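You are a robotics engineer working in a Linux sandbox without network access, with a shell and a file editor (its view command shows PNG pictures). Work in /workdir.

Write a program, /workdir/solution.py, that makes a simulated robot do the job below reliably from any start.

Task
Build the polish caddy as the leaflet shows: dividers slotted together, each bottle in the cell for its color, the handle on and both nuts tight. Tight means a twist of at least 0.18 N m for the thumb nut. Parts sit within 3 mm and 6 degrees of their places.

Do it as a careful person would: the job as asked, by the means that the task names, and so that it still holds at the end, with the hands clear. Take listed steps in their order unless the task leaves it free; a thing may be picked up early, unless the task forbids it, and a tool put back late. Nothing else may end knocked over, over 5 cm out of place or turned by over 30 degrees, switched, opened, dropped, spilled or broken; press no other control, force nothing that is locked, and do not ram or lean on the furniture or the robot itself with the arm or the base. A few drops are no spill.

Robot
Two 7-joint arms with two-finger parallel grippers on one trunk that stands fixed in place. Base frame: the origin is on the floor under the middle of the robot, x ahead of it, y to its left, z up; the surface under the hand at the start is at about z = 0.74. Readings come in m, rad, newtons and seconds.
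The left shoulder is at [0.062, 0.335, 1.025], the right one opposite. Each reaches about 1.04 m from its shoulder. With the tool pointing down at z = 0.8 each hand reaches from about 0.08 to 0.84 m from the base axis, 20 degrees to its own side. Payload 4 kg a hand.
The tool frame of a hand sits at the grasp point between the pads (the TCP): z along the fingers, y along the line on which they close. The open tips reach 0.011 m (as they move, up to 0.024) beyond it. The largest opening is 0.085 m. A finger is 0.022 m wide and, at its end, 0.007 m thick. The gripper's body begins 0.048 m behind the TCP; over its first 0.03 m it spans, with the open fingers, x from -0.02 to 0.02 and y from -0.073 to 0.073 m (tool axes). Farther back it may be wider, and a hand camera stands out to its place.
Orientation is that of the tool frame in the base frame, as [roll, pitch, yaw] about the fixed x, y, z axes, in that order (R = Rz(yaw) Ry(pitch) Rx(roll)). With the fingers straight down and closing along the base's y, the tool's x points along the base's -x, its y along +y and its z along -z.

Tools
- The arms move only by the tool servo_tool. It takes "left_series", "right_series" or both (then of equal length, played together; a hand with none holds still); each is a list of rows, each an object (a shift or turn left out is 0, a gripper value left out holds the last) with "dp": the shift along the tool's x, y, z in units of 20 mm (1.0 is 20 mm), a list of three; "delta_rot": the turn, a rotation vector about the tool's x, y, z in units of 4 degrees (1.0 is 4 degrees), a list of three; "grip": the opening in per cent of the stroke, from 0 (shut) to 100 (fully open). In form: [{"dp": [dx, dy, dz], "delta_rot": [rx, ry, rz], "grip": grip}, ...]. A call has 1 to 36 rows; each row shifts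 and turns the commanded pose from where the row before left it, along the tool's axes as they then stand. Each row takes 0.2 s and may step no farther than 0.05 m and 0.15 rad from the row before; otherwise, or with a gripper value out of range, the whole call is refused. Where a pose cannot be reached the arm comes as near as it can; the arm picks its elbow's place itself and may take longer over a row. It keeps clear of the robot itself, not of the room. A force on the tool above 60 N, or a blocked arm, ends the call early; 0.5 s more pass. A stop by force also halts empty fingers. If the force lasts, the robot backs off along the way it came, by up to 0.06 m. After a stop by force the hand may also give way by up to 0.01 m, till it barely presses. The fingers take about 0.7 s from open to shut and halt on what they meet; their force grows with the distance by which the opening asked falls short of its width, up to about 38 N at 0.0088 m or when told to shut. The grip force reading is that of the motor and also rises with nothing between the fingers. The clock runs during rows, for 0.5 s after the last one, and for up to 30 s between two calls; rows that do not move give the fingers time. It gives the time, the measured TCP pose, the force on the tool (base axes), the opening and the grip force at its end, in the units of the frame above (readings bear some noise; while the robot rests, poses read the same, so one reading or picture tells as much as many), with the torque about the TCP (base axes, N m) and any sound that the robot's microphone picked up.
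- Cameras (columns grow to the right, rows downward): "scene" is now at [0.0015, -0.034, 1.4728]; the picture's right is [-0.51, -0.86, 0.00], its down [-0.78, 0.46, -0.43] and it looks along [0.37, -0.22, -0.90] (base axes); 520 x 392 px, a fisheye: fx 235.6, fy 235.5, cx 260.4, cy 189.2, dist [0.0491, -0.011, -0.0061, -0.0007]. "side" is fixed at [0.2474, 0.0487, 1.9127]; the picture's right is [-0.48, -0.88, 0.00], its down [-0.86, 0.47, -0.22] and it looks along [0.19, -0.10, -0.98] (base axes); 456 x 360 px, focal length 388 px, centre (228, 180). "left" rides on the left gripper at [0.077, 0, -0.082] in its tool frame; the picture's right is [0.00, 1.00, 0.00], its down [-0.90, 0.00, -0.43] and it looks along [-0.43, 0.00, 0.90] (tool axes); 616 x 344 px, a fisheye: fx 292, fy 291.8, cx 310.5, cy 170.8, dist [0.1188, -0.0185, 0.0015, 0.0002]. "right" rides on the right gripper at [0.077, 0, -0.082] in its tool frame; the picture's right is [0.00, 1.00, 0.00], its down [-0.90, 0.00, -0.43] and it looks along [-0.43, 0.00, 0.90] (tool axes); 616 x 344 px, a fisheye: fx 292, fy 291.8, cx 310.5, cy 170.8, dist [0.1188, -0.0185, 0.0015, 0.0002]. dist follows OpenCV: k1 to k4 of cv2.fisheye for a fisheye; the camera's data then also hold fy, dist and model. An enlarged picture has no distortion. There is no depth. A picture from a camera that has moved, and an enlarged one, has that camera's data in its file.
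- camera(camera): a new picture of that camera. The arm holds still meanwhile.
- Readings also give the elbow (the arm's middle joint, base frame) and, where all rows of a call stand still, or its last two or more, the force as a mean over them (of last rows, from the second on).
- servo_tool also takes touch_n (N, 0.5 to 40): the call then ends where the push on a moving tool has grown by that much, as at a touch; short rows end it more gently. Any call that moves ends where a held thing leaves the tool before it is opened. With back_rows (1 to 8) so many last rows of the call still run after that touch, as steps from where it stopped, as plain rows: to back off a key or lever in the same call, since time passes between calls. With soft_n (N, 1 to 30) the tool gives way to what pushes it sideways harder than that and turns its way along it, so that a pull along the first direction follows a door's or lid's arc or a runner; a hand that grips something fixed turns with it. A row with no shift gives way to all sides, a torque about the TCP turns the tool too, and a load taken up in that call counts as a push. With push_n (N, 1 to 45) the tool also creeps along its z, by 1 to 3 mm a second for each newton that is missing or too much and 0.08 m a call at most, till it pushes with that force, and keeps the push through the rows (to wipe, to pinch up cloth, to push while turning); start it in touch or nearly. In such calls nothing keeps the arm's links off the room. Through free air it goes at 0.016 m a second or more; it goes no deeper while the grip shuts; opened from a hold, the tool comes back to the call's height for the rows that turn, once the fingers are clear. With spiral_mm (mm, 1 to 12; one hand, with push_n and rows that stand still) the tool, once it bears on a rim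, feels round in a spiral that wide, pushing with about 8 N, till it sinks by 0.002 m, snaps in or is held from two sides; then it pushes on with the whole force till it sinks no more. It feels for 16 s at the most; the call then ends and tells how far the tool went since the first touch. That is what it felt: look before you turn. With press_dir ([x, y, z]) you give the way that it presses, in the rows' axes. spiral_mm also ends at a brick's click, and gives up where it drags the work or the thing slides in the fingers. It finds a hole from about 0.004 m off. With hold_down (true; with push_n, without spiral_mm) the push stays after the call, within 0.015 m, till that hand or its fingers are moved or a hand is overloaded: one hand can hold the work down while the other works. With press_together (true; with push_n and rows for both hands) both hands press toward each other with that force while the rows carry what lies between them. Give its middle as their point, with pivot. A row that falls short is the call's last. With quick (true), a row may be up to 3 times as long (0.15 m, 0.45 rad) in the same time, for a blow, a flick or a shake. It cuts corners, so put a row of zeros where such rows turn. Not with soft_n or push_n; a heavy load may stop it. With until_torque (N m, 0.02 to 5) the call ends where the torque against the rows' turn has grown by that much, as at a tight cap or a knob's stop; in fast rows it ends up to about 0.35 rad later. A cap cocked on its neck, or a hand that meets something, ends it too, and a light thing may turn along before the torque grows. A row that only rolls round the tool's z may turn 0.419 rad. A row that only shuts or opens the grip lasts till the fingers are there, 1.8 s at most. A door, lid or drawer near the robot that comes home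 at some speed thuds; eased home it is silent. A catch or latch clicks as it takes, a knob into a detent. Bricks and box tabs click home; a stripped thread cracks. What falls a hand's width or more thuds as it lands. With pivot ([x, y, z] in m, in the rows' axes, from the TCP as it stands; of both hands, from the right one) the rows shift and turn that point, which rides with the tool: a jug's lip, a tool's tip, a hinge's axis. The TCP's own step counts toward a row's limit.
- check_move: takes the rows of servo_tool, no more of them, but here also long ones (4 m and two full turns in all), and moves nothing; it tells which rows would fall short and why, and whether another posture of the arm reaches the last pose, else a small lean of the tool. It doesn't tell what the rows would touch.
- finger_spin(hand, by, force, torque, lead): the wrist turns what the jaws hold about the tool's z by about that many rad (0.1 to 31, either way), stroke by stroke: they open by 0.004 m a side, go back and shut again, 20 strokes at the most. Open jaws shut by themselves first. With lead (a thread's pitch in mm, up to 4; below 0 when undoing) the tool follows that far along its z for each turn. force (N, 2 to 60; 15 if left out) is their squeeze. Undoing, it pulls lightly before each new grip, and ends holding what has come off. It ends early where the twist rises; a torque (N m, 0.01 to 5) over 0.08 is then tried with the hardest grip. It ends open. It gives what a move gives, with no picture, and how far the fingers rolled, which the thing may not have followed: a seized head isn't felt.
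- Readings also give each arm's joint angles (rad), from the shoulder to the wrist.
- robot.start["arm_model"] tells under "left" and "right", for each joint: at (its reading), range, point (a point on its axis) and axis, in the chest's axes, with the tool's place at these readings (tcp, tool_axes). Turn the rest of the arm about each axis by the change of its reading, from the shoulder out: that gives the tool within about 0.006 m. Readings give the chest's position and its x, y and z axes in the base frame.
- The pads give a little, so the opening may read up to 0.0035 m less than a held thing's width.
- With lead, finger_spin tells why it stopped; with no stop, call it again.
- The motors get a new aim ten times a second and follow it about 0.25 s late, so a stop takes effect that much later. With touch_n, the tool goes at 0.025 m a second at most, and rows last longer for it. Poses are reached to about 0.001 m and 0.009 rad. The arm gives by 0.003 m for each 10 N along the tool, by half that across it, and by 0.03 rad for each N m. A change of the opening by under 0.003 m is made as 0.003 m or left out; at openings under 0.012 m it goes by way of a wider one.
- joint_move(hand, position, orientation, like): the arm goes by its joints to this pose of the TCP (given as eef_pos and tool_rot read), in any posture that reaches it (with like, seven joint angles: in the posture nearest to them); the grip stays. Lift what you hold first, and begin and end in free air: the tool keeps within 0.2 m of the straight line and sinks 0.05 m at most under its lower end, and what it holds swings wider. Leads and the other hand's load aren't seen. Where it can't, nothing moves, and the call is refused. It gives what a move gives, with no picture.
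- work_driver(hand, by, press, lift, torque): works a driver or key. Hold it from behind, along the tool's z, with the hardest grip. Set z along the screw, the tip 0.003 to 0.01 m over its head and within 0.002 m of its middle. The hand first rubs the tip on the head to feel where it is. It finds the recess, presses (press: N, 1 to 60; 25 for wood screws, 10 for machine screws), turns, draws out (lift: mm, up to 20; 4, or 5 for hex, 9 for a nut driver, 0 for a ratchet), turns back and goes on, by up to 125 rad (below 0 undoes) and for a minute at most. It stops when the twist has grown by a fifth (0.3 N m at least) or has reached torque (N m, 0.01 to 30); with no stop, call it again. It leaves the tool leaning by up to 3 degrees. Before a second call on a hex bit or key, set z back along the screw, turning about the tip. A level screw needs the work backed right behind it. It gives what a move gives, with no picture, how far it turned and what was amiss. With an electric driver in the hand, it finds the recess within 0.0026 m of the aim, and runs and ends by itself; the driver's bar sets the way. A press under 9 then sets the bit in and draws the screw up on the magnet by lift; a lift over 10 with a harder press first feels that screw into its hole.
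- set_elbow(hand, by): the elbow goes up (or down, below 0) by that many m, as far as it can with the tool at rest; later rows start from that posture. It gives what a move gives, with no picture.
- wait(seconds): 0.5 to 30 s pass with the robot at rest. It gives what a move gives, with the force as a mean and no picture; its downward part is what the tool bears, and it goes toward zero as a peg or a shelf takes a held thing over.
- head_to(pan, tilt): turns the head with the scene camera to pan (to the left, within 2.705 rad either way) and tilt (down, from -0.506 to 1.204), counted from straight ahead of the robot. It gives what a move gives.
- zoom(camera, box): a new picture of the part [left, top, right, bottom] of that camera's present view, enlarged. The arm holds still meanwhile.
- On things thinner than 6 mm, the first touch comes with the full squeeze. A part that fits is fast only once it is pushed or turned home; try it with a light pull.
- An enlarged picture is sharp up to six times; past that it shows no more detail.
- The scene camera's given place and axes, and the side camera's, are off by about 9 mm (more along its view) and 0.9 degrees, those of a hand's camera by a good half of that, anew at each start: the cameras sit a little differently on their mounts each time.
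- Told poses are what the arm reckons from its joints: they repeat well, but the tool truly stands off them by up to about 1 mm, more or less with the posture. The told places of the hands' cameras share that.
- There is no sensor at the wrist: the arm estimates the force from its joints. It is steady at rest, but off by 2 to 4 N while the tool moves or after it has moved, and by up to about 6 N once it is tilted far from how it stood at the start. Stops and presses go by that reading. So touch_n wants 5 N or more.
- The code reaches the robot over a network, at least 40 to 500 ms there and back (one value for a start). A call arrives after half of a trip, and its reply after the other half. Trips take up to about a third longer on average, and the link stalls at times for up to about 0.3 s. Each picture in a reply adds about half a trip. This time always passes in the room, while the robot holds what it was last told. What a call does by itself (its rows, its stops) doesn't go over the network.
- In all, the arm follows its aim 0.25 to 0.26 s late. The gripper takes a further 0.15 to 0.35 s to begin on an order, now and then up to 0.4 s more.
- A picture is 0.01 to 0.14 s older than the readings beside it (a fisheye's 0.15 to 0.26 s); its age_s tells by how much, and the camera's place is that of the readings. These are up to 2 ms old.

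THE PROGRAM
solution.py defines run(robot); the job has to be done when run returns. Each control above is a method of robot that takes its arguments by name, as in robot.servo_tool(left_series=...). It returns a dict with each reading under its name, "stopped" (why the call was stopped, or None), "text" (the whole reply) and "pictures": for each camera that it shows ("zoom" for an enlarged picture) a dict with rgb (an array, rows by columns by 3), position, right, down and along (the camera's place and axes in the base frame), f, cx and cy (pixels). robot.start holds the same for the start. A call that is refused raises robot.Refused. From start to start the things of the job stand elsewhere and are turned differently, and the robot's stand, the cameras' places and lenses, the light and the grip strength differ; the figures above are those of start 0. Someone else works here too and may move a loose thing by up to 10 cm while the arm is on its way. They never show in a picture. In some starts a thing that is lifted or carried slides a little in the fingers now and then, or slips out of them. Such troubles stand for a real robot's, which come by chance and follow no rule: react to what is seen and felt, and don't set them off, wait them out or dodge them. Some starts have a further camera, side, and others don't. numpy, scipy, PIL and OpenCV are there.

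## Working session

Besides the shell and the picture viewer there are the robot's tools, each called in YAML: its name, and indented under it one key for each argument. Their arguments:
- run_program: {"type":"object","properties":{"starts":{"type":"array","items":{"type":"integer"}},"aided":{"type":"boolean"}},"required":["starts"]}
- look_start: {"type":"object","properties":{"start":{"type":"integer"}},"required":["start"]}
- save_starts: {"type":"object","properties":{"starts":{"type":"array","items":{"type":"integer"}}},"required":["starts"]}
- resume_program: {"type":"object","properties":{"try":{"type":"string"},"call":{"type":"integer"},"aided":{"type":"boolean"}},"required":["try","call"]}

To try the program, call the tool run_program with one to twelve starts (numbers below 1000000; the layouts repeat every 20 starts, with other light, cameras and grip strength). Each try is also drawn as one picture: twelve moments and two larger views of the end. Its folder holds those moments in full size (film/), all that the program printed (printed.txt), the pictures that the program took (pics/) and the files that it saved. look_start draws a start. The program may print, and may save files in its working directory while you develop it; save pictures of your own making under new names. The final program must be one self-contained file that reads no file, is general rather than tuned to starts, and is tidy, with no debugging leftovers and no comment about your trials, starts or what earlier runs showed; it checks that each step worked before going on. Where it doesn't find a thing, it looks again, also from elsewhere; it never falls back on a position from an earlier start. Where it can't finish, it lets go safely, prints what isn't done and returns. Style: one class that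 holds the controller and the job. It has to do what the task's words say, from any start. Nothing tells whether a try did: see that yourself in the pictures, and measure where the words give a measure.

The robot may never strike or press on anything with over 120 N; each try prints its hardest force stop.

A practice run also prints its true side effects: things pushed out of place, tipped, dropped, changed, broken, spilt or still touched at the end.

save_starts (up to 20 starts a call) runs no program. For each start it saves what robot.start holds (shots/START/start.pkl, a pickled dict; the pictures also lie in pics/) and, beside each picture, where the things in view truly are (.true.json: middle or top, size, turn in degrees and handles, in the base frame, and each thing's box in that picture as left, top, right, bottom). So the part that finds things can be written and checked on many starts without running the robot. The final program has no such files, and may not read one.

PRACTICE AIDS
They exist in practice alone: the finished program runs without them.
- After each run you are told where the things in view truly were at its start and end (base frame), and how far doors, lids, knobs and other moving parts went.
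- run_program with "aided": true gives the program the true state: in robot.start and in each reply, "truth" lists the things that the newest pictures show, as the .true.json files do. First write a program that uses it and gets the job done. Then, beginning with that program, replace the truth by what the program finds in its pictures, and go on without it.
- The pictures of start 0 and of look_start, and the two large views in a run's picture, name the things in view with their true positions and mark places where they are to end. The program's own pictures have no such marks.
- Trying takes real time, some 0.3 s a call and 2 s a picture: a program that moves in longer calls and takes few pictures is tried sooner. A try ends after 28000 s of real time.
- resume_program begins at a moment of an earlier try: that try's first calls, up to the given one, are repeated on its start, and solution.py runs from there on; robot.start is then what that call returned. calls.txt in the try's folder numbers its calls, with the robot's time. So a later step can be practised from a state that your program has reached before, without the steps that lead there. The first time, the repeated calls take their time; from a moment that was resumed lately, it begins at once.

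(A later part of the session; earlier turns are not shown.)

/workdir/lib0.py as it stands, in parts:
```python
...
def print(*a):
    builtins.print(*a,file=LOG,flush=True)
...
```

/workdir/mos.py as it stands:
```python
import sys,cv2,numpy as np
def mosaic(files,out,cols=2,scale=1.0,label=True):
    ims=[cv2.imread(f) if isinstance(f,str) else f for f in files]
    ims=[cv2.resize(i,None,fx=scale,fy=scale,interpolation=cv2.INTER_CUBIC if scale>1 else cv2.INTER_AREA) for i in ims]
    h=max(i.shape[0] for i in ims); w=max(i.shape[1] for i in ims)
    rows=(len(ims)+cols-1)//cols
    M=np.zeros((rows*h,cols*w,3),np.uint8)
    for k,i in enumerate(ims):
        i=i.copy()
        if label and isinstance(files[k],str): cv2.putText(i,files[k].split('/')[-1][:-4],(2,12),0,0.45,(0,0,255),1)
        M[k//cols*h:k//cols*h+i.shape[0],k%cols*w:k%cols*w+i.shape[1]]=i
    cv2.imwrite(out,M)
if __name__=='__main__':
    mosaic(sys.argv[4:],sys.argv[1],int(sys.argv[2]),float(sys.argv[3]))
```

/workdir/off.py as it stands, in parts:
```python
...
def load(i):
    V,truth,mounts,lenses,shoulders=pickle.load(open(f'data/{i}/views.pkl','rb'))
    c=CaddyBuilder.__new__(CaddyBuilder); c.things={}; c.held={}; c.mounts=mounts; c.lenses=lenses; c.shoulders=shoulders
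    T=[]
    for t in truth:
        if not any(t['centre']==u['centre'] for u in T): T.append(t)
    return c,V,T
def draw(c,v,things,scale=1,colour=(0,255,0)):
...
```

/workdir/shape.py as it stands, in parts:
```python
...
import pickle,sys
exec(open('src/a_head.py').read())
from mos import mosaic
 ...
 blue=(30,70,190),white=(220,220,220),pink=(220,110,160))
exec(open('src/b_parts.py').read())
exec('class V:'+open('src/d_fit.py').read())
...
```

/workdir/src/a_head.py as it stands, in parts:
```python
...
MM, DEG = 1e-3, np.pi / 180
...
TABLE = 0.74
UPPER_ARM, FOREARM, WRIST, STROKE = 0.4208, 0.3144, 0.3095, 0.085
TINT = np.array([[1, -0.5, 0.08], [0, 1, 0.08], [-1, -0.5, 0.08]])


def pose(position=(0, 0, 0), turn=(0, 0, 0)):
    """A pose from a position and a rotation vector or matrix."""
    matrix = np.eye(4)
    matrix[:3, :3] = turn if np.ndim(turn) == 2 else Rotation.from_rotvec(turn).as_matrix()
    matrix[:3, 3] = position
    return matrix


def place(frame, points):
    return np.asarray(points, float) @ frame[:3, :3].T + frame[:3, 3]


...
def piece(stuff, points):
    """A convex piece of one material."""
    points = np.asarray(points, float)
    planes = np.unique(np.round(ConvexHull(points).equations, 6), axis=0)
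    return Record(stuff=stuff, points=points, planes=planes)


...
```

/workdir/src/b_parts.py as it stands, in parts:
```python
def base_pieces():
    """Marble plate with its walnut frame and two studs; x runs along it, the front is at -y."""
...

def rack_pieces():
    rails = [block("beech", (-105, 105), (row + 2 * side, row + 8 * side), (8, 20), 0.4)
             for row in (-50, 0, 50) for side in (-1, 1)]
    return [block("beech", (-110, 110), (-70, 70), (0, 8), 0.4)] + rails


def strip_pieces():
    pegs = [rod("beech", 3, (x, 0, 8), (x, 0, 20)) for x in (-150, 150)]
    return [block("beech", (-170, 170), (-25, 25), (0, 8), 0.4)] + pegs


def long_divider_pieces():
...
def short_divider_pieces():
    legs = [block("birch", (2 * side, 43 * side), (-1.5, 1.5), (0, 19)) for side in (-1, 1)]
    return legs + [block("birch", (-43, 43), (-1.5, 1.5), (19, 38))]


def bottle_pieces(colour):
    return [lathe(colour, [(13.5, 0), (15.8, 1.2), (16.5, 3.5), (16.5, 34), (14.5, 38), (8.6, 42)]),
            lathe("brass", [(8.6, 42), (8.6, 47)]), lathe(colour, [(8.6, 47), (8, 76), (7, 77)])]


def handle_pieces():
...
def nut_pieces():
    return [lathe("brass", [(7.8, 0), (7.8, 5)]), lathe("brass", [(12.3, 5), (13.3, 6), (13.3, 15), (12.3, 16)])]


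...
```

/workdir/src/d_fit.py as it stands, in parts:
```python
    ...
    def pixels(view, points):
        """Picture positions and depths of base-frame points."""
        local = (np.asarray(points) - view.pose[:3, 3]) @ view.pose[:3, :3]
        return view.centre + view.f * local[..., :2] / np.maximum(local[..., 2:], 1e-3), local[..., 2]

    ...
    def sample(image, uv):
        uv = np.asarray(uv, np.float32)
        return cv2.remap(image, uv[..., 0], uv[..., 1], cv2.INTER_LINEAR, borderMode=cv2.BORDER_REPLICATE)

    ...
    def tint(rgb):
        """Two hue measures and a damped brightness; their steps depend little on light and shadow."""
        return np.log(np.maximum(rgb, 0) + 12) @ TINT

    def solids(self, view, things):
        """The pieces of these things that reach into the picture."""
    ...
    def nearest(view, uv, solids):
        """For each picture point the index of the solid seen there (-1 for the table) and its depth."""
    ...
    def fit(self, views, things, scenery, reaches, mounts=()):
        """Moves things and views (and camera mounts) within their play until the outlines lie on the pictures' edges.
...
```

```bash
cd /workdir && python3 - <<'EOF'
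s=open('src/a_head.py').read()
s=s.replace("TINT = np.array([[1, -0.5, 0.08], [0, 1, 0.08], [-1, -0.5, 0.08]])\n",'''TINT = np.array([[1, -0.5, 0.08], [0, 1, 0.08], [-1, -0.5, 0.08]])
COLOURS = {  # as they look on a table of 140 grey
    "table": (140, 140, 140), "marble": (190, 190, 195), "paper": (195, 195, 195), "robot": (30, 30, 30),
    "walnut": (100, 66, 50), "wood": (162, 141, 106), "brass": (125, 90, 26),
    "pink": (181, 118, 153), "purple": (74, 35, 116), "blue": (35, 62, 151), "white": (197, 196, 203),
    "black": (19, 18, 18), "red": (137, 30, 31), "orange": (178, 97, 45), "yellow": (193, 174, 67),
    "green": (52, 128, 59), "teal": (38, 135, 141)}
BACK_ROW = ("pink", "purple", "blue", "white", "black")  # from the left, as seen from the base's FRONT print
FRONT_ROW = ("red", "orange", "yellow", "green", "teal")
''')
s+='''

def relief(things, xs, ys):
    """Over a grid: the height of the things' tops and the materials there."""
    heights, stuffs = np.full((len(xs), len(ys)), TABLE), np.full((len(xs), len(ys)), "table", object)
    for thing in things:
        for part in thing.pieces:
            points, (a, b, c, d) = place(thing.pose, part.points), (part.planes @ np.linalg.inv(thing.pose)).T
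            i, j = (slice(*np.searchsorted(line, (ends.min(), ends.max()))) for line, ends in zip((xs, ys), points.T))
            c = np.where(np.abs(c) < 1e-9, 1e-9, c)
            cut = -(a * xs[i, None, None] + b * ys[j, None] + d) / c
            top = np.where(c > 0, cut, np.inf).min(2)
            hit = (top > np.where(c > 0, -np.inf, cut).max(2)) & (top > heights[i, j])
            heights[i, j][hit], stuffs[i, j][hit] = top[hit], part.stuff
    return heights, stuffs


def widen(image, cells):
    return cv2.dilate(image, cv2.getStructuringElement(cv2.MORPH_ELLIPSE, (2 * cells + 1,) * 2))


def moved(pieces, frame):
    return [Record(stuff=part.stuff, points=place(frame, part.points), planes=part.planes @ np.linalg.inv(frame))
            for part in pieces]


def play(shift, turn):
    """How far a pose may be off along (mm) and about (degrees) its own axes."""
    return np.r_[np.broadcast_to(shift, 3) * MM, np.broadcast_to(turn, 3) * DEG]
'''
open('src/a_head.py','w').write(s)
s=open('src/b_parts.py').read()
s=s.replace('"birch"','"wood"').replace('"beech"','"wood"')
s=s.replace('def rack_pieces():','''def leaflet_pieces():
    """A sheet that leans back toward +y."""
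    corners = [(x, y + back, z) for x in (-210, 210) for y, z in ((0, 2), (151, 264)) for back in (0, 2)]
    return [piece("paper", np.array(corners) * MM)]


def rack_pieces():''')
open('src/b_parts.py','w').write(s)
EOF
cat > src/e_find.py <<'EOF'

    # ---- Finding things on the table ----

    def likeness(self, view, stuff):
        """For each pixel, how much it looks like this material and unlike the table."""
        if not hasattr(view, "tints"):
            uv = np.mgrid[10:view.rgb.shape[1]:20, 10:view.rgb.shape[0]:20].reshape(2, -1).T
            index, depth = self.nearest(view, uv, self.solids(view, list(self.things.values()) + view.arms))
            spots = place(view.pose, np.c_[(uv - view.centre) / view.f, np.ones(len(uv))] * depth[:, None])
            bare = (index < 0) & (np.abs(spots[:, :2] - (0.55, -0.1)) < (0.35, 0.65)).all(1)
            grey = np.median(view.rgb[uv[:, 1], uv[:, 0]][bare if bare.sum() > 20 else slice(None)], axis=0)
            view.tints = self.tint(cv2.GaussianBlur(view.rgb, (0, 0), 0.8) * 140.0 / np.maximum(grey, 20)).astype(np.float32)
        own, table = (view.tints - self.tint(np.array(COLOURS[name], float)) for name in (stuff, "table"))
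        nearer = (table ** 2 - own ** 2) @ (1 / np.array([0.1, 0.1, 0.03]) ** 2)
        alike = np.exp(-0.5 * own ** 2 @ (1 / np.array([0.3, 0.14, 0.14]) ** 2))
        return (alike * (0.5 + 0.5 * np.tanh(nearer / 4))).astype(np.float32)

    def evidence(self, views, stuff, xs, ys, heights):
        """The likeness to a material at grid points of these heights, as a mean over the views that show them."""
        total, count = np.zeros((2, len(heights), len(xs), len(ys)), np.float32)
        for view in views:
            image = self.likeness(view, stuff)
            for k, height in enumerate(heights):
                uv, depth = self.pixels(view, np.stack(np.broadcast_arrays(xs[:, None], ys, height), 2))
                shown = ((uv > 0) & (uv < image.shape[::-1])).all(2) & (depth > 0.05)
                total[k] += self.sample(image, uv) * shown
                count[k] += shown
        return total / np.maximum(count, 1)

    def candidates(self, views, thing, postures, count=3):
        """The poses in which the thing's colours, seen from above, agree best with the pictures."""
        cell = 4 * MM
        xs, ys, line = np.arange(0.1, 1.2, cell), np.arange(-0.95, 0.85, cell), np.arange(-60, 61) * cell
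        others = [other for other in self.things.values() if other is not thing]
        taken = relief(others, xs, ys)[0] > TABLE + MM
        levels, layers, found = TABLE + np.arange(28) * 0.01, {}, []
        for posture in postures:
            heights, stuffs = relief([Record(pieces=thing.pieces, pose=pose((0, 0, TABLE)) @ posture)], line, line)
            covered = np.uint8(stuffs != "table")
            rim = widen(covered, 4) > widen(covered, 1)
            names = [name for name in np.unique(stuffs[covered > 0]) if np.sum(stuffs == name) > 0.1 * covered.sum()]
            score = np.zeros((len(xs), len(ys)), np.float32)
            for name in names:
                for mask, sign in ((stuffs == name, 1), (rim, -1)):
                    marks = np.argwhere(mask)
                    marks = marks[np.linspace(0, len(marks) - 1, min(len(marks), 41)).astype(int)]
                    steps = np.round((heights[tuple(marks.T)] - TABLE) / 0.01).astype(int)
                    new = sorted({step for step in steps if (name, step) not in layers})
                    for step, layer in zip(new, self.evidence(views, name, xs, ys, levels[new]) if new else []):
                        layers[name, step] = np.pad(layer, 60)
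                    for (i, j), step in zip(marks, steps):
                        score += sign / len(marks) / len(names) * layers[name, step][i:i + len(xs), j:j + len(ys)]
            score[taken] = 0
            peaks = np.argwhere((score >= cv2.dilate(score, np.ones((9, 9)))) & (score > 0.1))
            found += [(score[i, j], pose((xs[i], ys[j], TABLE)) @ posture) for i, j in peaks]
        best = []
        for score, frame in sorted(found, key=lambda entry: -entry[0]):
            if len(best) < count and all(np.linalg.norm(frame[:2, 3] - other[:2, 3]) > 0.03 for _, other in best):
                best.append((score, frame))
        return best
EOF
cat > u4.py <<'EOF'
from off import *
def turns(a,b,step): return [pose(turn=(0,0,y*DEG)) for y in np.arange(a,b,step)]
rack=rack_pieces()+moved(long_divider_pieces(),pose((0,.05,.008)))+sum([moved(short_divider_pieces(),pose((x,y,.008))) for x in (-.058,.058) for y in (0,-.05)],[])
stand=strip_pieces()+moved(handle_pieces(),pose((0,0,.008)))
items=[('base',base_pieces(),turns(0,180,6)),('rack',rack,turns(-180,0,6)),('leaflet',leaflet_pieces(),turns(-140,-40,6)),('strip',strip_pieces(),turns(0,180,4))]+[(n,bottle_pieces(n),[pose()]) for n in BACK_ROW+FRONT_ROW]+[('nut0',nut_pieces(),[pose()]),('nut1',nut_pieces(),[pose()])]
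ims=[]
for i in map(int,sys.argv[1:]):
    c,_,T=load(i); V,bp=pickle.load(open(f'v/cal_{i}.pkl','rb'))
    views=[v for v in V if v.tag in('scene','rest_left','rest_right')]
    line=f'{i}'; t0=time.time()
    for name,pieces,post in items:
        t=Record(name=name,pieces=pieces,play=play((20,20,0),(0,0,8)))
        out=[]
        for sc,F in c.candidates(views,t,post,2):
            t.pose=F
            vs=[Record(**{**v.__dict__,'play':play(2,0.25),'mount':None}) for v in views]
            c.fit(vs,[t],list(c.things.values()),np.array([10,6,3,2])*MM); out.append((sc,t.match,t.pose))
        line+=f' {name[:3]} '+'|'.join(f'{a*100:.0f},{b*100:.0f}' for a,b,_ in out)
        if out:
            t.pose=out[0][2]; c.things[name]=t
            if name=='strip': t.pieces=stand
    print(line,f'{time.time()-t0:.0f}s',flush=True)
    ims+=[draw(c,v,c.things.values()) for v in views[:4]]
mosaic(ims[:16],'v/a.png',4,0.8)
EOF
python3 u4.py 1 3 8 17
```

```text
1 bas 46,76|27,15 rac 67,88|45,3 lea 65,0|64,0 str 49,80|43,70 pin 46,86|19,10 pur 35,19 blu 33,81 whi 89,2|87,0 bla 80,0|75,0 red 31,64 ora 28,81|20,10 yel 41,87|13,5 gre 39,27 tea 19,75|15,4 nut 35,89|26,91 nut 26,91|15,98 8s
3 bas 47,76|31,22 rac 58,94|41,14 lea 64,1|62,0 str 40,75|38,56 pin 44,82|15,12 pur 32,71|16,10 blu 34,68|12,12 whi 85,16|81,0 bla 67,0|52,0 red 25,15 ora 41,19 yel 39,71|11,8 gre 30,9|16,8 tea 34,74 nut 27,93|27,94 nut 27,94|16,7 8s
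8 bas 42,73|30,3 rac 61,92|45,21 lea 65,1|63,2 str 49,67|47,52 pin 42,93|17,18 pur 27,62 blu 35,75 whi 85,15|84,0 bla 82,0|76,0 red 27,67|14,8 ora 30,76|15,8 yel 43,92|12,14 gre 34,81|12,4 tea 27,14|13,4 nut 34,90|33,87 nut 33,87|16,84 8s
17 bas 44,85|41,2 rac 56,92|45,9 lea 65,2|64,1 str 45,44|44,57 pin 57,46|14,17 pur 20,5|18,17 blu 42,81 whi 92,1|91,2 bla 70,0|54,0 red 31,92|13,6 ora 35,91|14,18 yel 45,93|14,9 gre 38,21 tea 25,42|15,9 nut 34,97|26,98 nut 26,98|21,100 8s
```

View /workdir/v/a.png

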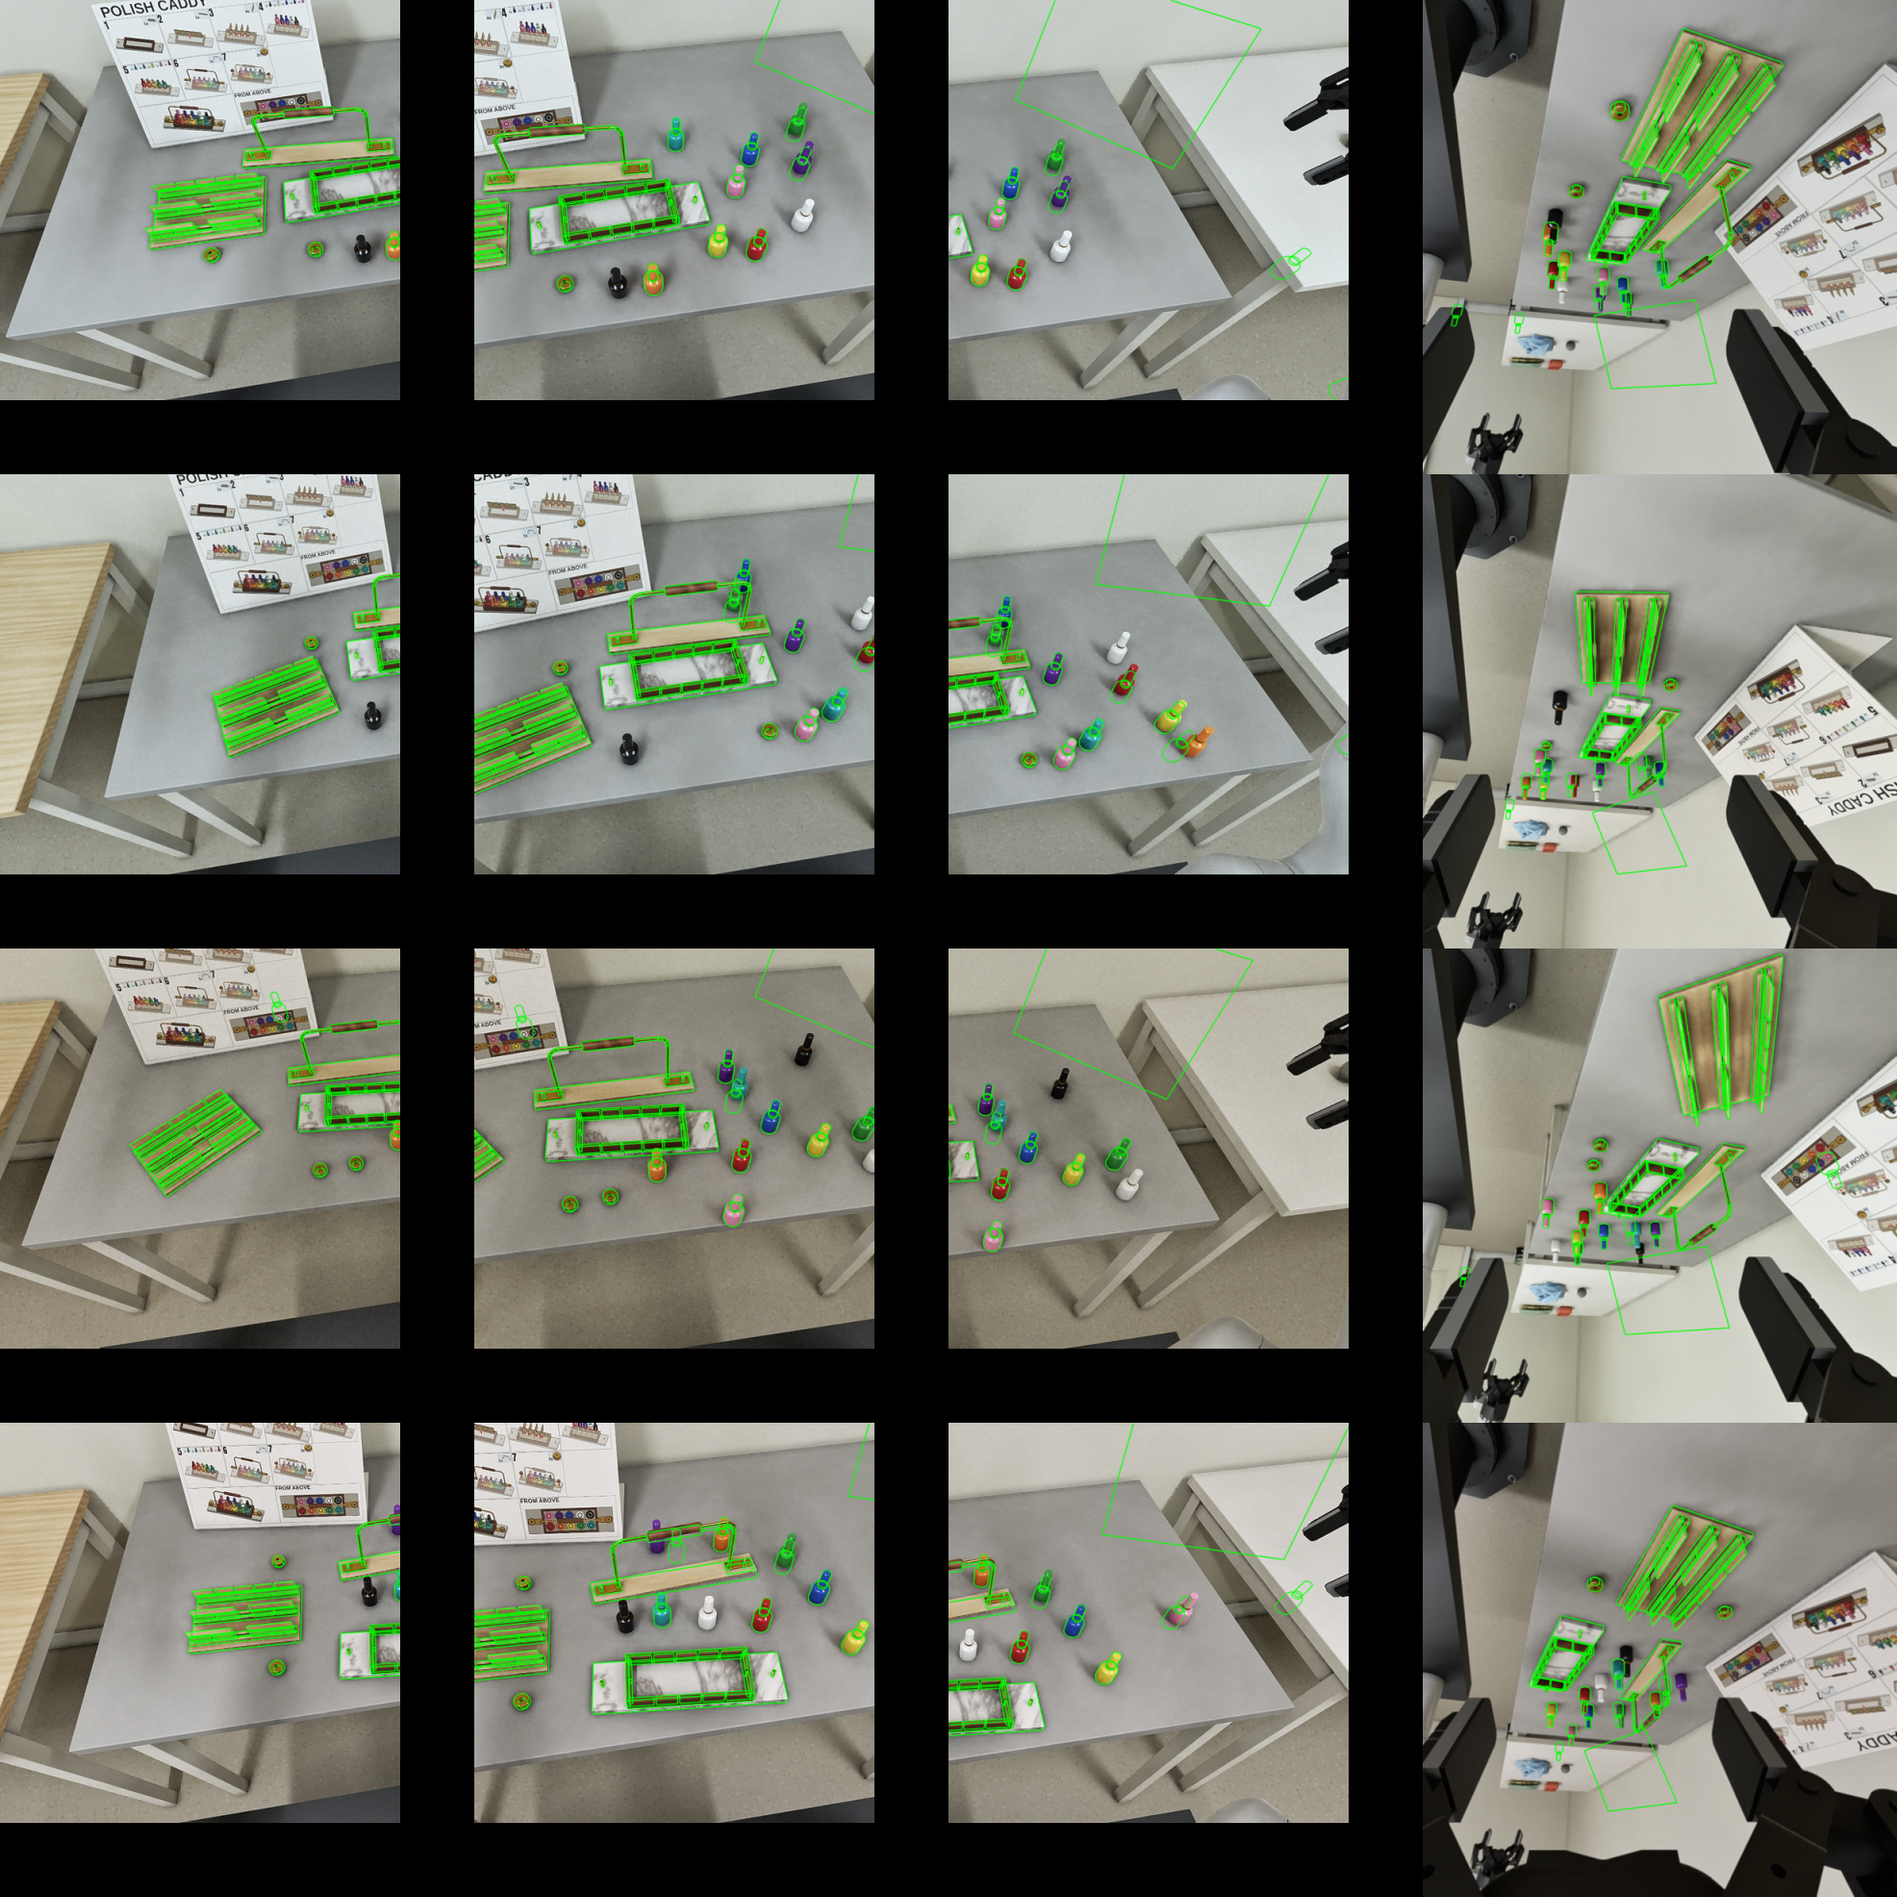

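```bash
cd /workdir && cat >> src/a_head.py <<'EOF'


def cloud(pieces, spacing):
    """Points on the surfaces of the pieces."""
    clouds = []
    for part in pieces:
        lines = [np.linspace(ends.min(), ends.max(), int(np.ptp(ends) / spacing) + 2) for ends in part.points.T]
        grid = np.stack(np.meshgrid(*lines), 3).reshape(-1, 3)
        depth = (grid @ part.planes[:, :3].T + part.planes[:, 3]).max(1)
        clouds.append(grid[(depth < 0.3 * MM) & (depth > -0.7 * spacing)])
    return np.vstack(clouds)
EOF
python3 - <<'EOF'
s=open('src/e_find.py').read()
a=s.index('        own, table = (view.tints'); b=s.index('    def evidence')
s=s[:a]+'''        own, table = (view.tints - self.tint(np.array(COLOURS[name], float)) for name in (stuff, "table"))
        if stuff == "table":
            return np.float32(np.exp(-0.5 * own ** 2 @ np.array([0.12, 0.06, 0.12]) ** -2) * (own[..., 2] < 0.04))
        nearer = (table ** 2 - own ** 2) @ np.array([0.1, 0.1, 0.03]) ** -2
        return np.float32(np.exp(-0.5 * own ** 2 @ np.array([0.35, 0.16, 0.16]) ** -2) * (0.5 + 0.5 * np.tanh(nearer / 4)))

'''+s[b:]
a=s.index('    def evidence')
s=s[:a]+'''    def candidates(self, views, thing, postures, count):
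        """The poses on the table in which the thing's colours agree best with the pictures."""
        cell, pad = 4 * MM, 64
        xs, ys = np.arange(0.14, 0.98, cell), np.arange(-0.85, 0.7, cell)
        images, layers, found = {}, {}, []

        def layer(stuff, level):
            """The likeness to a material over the grid at one height, as a mean over the views that show it."""
            if (stuff, level) not in layers:
                total, shown = np.zeros((2, len(xs), len(ys)), np.float32)
                for k, view in enumerate(views):
                    if (stuff, k) not in images:
                        images[stuff, k] = self.likeness(view, stuff)
                    uv, depth = self.pixels(view, np.stack(np.broadcast_arrays(xs[:, None], ys, TABLE + level * cell), 2))
                    inside = ((uv > 0) & (uv < view.rgb.shape[1::-1])).all(2) & (depth > 0.05)
                    total += self.sample(images[stuff, k], uv) * inside
                    shown += inside
                layers[stuff, level] = np.pad(total / np.maximum(shown, 1), pad)
            return layers[stuff, level]

        def agreement(stuff, marks):
            marks = np.random.default_rng(0).permutation(marks)[:64] + (pad, pad, 0)
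            return sum(layer(stuff, level)[i:i + len(xs), j:j + len(ys)] for i, j, level in marks) / len(marks)

        clouds = {stuff: cloud([part for part in thing.pieces if part.stuff == stuff], cell)
                  for stuff in {part.stuff for part in thing.pieces}}
        clouds = {stuff: points for stuff, points in clouds.items() if len(points) > 0.15 * sum(map(len, clouds.values()))}
        free = relief([other for other in self.things.values() if other is not thing], xs, ys)[0] < TABLE + MM
        for posture in postures:
            marks = {stuff: np.round(place(posture, points) / cell).astype(int) for stuff, points in clouds.items()}
            marks = {stuff: points[points[:, 2] * cell < 0.08] for stuff, points in marks.items()}
            footprint = np.zeros((2 * pad, 2 * pad), np.uint8)
            footprint[tuple(np.vstack(list(marks.values()))[:, :2].T + pad)] = 1
            around = np.argwhere(widen(footprint, 6) > widen(footprint, 3)) - pad
            score = np.prod([agreement(*entry) for entry in marks.items()], axis=0) ** (1 / len(marks))
            score *= free * np.clip(agreement("table", np.pad(around, ((0, 0), (0, 1)))) / 0.35, 0, 1) ** 2
            peaks = np.argwhere((score >= cv2.dilate(score, np.ones((9, 9)))) & (score > 0.15))
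            found += [(score[i, j], pose((xs[i], ys[j], TABLE)) @ posture) for i, j in peaks]
        best = []
        for score, frame in sorted(found, key=lambda entry: -entry[0]):
            if len(best) < count and all(np.linalg.norm(frame[:2, 3] - other[:2, 3]) > 0.03 for _, other in best):
                best.append((score, frame))
        return best
'''
open('src/e_find.py','w').write(s)
EOF
sed -i 's/c.candidates(views,t,post,2)/c.candidates(views,t,post,3)/' u4.py; python3 u4.py 1 3 8 17
```

```text
1 bas 48,76|34,13|33,25 rac 88,87|76,11|74,3 lea 77,18|74,14|72,13 str 73,9|64,8|64,13 pin 82,86|16,24 pur 63,73 blu 73,81 whi 98,12|97,6|96,7 bla 82,0|79,0|59,74 red 60,65 ora 60,80 yel 70,84|17,9|16,12 gre 69,87 tea 51,70 nut 58,89|55,91|44,39 nut 55,91|44,39|35,39 11s
3 bas 51,76|34,13|34,24 rac 81,94|69,10|68,12 lea 72,17|68,12|67,24 str 59,22|56,10|55,20 pin 82,82 pur 68,74 blu 48,67 whi 96,15|84,12|74,14 bla 83,0|81,0|79,0 red 64,75 ora 69,81 yel 60,89|20,18 gre 67,76 tea 61,73 nut 58,95|45,93|28,12 nut 45,93|28,12|27,4 10s
8 bas 47,74|36,17|33,8 rac 87,92|76,8|76,15 lea 69,22|69,16|67,12 str 61,67|60,0|57,54 pin 84,93|19,24 pur 57,62 blu 75,75 whi 97,13|96,1|96,2 bla 75,0|73,0|68,0 red 61,66 ora 70,73 yel 76,91 gre 62,83 tea 63,73 nut 60,87|60,85|28,5 nut 60,85|28,5|28,4 10s
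17 bas 55,85|41,27|37,22 rac 87,89|77,9|76,7 lea 69,21|68,14|65,30 str 59,18|58,21|56,77 pin 78,88|17,23 pur 48,65 blu 66,81 whi 88,37|86,22|74,17 bla 80,0|78,0|74,0 red 61,92 ora 72,84 yel 75,93|16,14 gre 68,80 tea 58,61 nut 62,99|55,96|42,43 nut 55,96|42,43|41,38 10s
```

```bash
cd /workdir && python3 - <<'EOF'
s=open('src/e_find.py').read()
s=s.replace('''        if stuff == "table":
            return np.float32(np.exp(-0.5 * own ** 2 @ np.array([0.12, 0.06, 0.12]) ** -2) * (own[..., 2] < 0.04))
''','')
s=s.replace('''            score = np.prod([agreement(*entry) for entry in marks.items()], axis=0) ** (1 / len(marks))
            score *= free * np.clip(agreement("table", np.pad(around, ((0, 0), (0, 1)))) / 0.35, 0, 1) ** 2
''','''            around = np.pad(around, ((0, 0), (0, 1)))
            score = free * np.prod([np.maximum(agreement(stuff, points) - np.maximum(agreement(stuff, around) - 0.15, 0) * 1.5, 0)
                                    for stuff, points in marks.items()], axis=0) ** (1 / len(marks))
''')
s=s.replace("np.pad(total / np.maximum(shown, 1), pad)",'np.pad(total / np.maximum(shown, 1), pad, "edge")')
open('src/e_find.py','w').write(s)
EOF
python3 u4.py 1 3 8 17
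```

```text
1 bas 48,76|33,25|31,17 rac 88,87|72,6|70,7 lea 60,44|56,10|54,4 str 61,81|56,64|53,61 pin 80,86|16,17 pur 63,73 blu 73,81 whi 65,83|65,0|65,4 bla 59,74|55,30|55,36 red 60,68 ora 60,86 yel 70,84 gre 69,87 tea 51,75 nut 58,96|55,91|25,13 nut 55,91|29,5|25,13 8s
3 bas 51,76|34,13|31,12 rac 81,94|66,5|65,6 lea 61,93|57,2|55,2 str 59,22|52,9|51,56 pin 79,82 pur 68,74 blu 48,67 whi 67,91|54,22|52,12 bla 65,73|50,0|46,0 red 64,75 ora 69,81|20,14 yel 60,89|20,18|15,28 gre 67,76 tea 61,73 nut 63,48|58,95|45,93 nut 58,95|49,50|45,93 8s
8 bas 47,75|35,17|31,26 rac 84,92|73,15|72,5 lea 61,94|59,25|56,7 str 61,67|57,54|53,55 pin 79,93|22,16 pur 57,62 blu 74,75 whi 68,89|65,8|62,5 bla 66,66|63,0|56,0 red 61,66 ora 70,73 yel 76,91 gre 62,83 tea 63,74 nut 60,87|60,85|28,5 nut 60,85|28,5|28,4 9s
17 bas 54,85|37,25|36,14 rac 87,89|74,7|72,8 lea 61,9|60,11|60,8 str 56,77|51,53|51,34 pin 78,88|26,20|21,28 pur 48,74 blu 66,81 whi 65,88|60,14|60,18 bla 72,78|53,0|47,0 red 61,91 ora 71,90 yel 75,93 gre 68,80 tea 58,72 nut 62,99|55,98|31,0 nut 55,98|32,10|31,0 9s
```

```bash
cd /workdir && python3 - <<'EOF'
s=open('src/e_find.py').read()
s=s.replace('''        own, table = (view.tints - self.tint(np.array(COLOURS[name], float)) for name in (stuff, "table"))
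        nearer = (table ** 2 - own ** 2) @ np.array([0.1, 0.1, 0.03]) ** -2
        return np.float32(np.exp(-0.5 * own ** 2 @ np.array([0.35, 0.16, 0.16]) ** -2) * (0.5 + 0.5 * np.tanh(nearer / 4)))
''','''        own, *rivals = ((view.tints - self.tint(np.array(COLOURS[name], float))) ** 2
                        for name in [stuff] + [name for name in ("table", "walnut") if name != stuff])
        nearer = np.min([(rival - own) @ np.array([0.12, 0.08, 0.03]) ** -2 for rival in rivals], axis=0)
        return np.float32(np.exp(-0.5 * own @ np.array([0.35, 0.16, 0.16]) ** -2) * (0.5 + 0.5 * np.tanh(nearer / 4)))
''')
open('src/e_find.py','w').write(s)
EOF
cat > u5.py <<'EOF'
from off import *
rows=[]
for i in range(20):
    c,_,T=load(i); V,bp=pickle.load(open(f'v/cal_{i}.pkl','rb'))
    base=Record(pieces=base_pieces(),pose=bp)
    bottles=[Record(pieces=bottle_pieces('red'),pose=pose((*t['centre'][:2],TABLE))) for t in T if 'bottle' in t['name']]
    line=f'{i:2d}'; strips=[]
    for side in (-1,1):
        out=[]
        for v in V:
            if not(v.tag.startswith('cal') or v.tag=='base'): continue
            P=place(bp,np.stack(np.broadcast_arrays(np.arange(-50,50.1,0.5)*MM*-side,side*0.0475,np.arange(14,-0.1,-0.5)[:,None]*MM),2))
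            d=v.pose[:3,3]-P[14,100]; face=side*bp[:3,1]@d/np.linalg.norm(d)
            if face<0.25: continue
            uv,dep=c.pixels(v,P); im=c.sample(v.rgb,uv)
            g=np.log(im[7:22].mean(2)+12); hp=g-gaussian_filter1d(g,5,axis=1); 
            e=np.sqrt((hp**2).mean(0))
            out.append((face,e[68:133].mean(),np.r_[e[:60],e[141:]].mean(),im,v.tag))
        out.sort(key=lambda o:-o[0])
        line+=' | '+' '.join(f'{o[4][:5]} {o[0]:.2f}:{o[1]*100:.1f}/{o[2]*100:.1f}' for o in out[:3])
        strips+=[o[3] for o in out[:2]]+[np.zeros((29,201,3),np.uint8)]*(2-len(out[:2]))
    print(line); rows.append(np.hstack(strips)[:,:,::-1]); rows.append(np.zeros((4,804,3),np.uint8))
cv2.imwrite('v/a.png',cv2.resize(np.vstack(rows),None,fx=1.6,fy=1.6))
EOF
python3 u5.py
```

```text
 0 | cal_l 0.53:21.7/3.9 cal_r 0.53:27.9/5.3 | base 0.38:1.8/2.3
 1 | base 0.53:20.6/3.5 | cal_l 0.36:1.7/2.3 cal_r 0.36:1.9/2.6
 2 | base 0.38:15.5/2.9 | cal_l 0.51:2.6/2.8 cal_r 0.51:2.7/3.4
 3 | base 0.53:18.4/3.5 | cal_r 0.45:0.9/1.2
 4 |  | base 0.57:2.0/2.3
 5 | base 0.43:21.1/3.5 | cal_r 0.54:1.3/2.1 cal_l 0.53:2.1/2.8
 6 |  | base 0.61:2.3/2.8
 7 | cal_l 0.52:23.2/3.1 cal_r 0.42:33.0/4.5 | base 0.47:1.2/1.9
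 8 | base 0.58:20.0/4.1 | cal_r 0.25:2.5/2.6
 9 | base 0.46:21.1/3.1 | cal_r 0.53:2.0/1.7 cal_l 0.27:2.4/2.6
10 | base 0.54:22.6/3.8 | cal_r 0.49:1.3/1.4
11 | base 0.54:19.0/3.5 | cal_l 0.33:3.2/3.6 cal_r 0.25:2.8/3.0
12 | base 0.43:17.0/3.1 | cal_r 0.50:0.5/0.6 cal_l 0.39:2.2/2.8
13 | cal_r 0.31:0.7/1.5 cal_l 0.25:17.3/4.3 | base 0.55:1.9/2.6
14 | cal_l 0.54:27.6/4.3 cal_r 0.52:19.4/3.8 | base 0.38:1.7/1.9
15 | base 0.43:16.9/3.7 | cal_r 0.54:1.7/2.1 cal_l 0.40:2.0/2.6 cal_l 0.26:2.8/3.0
16 | cal_r 0.50:19.8/3.9 | base 0.51:2.5/2.8
17 | base 0.42:21.6/3.6 | cal_r 0.53:3.4/4.5 cal_l 0.46:3.2/3.2
18 | cal_r 0.45:21.6/4.9 | base 0.54:3.6/1.9
19 | base 0.54:18.7/3.5 | cal_r 0.48:3.5/2.8
```

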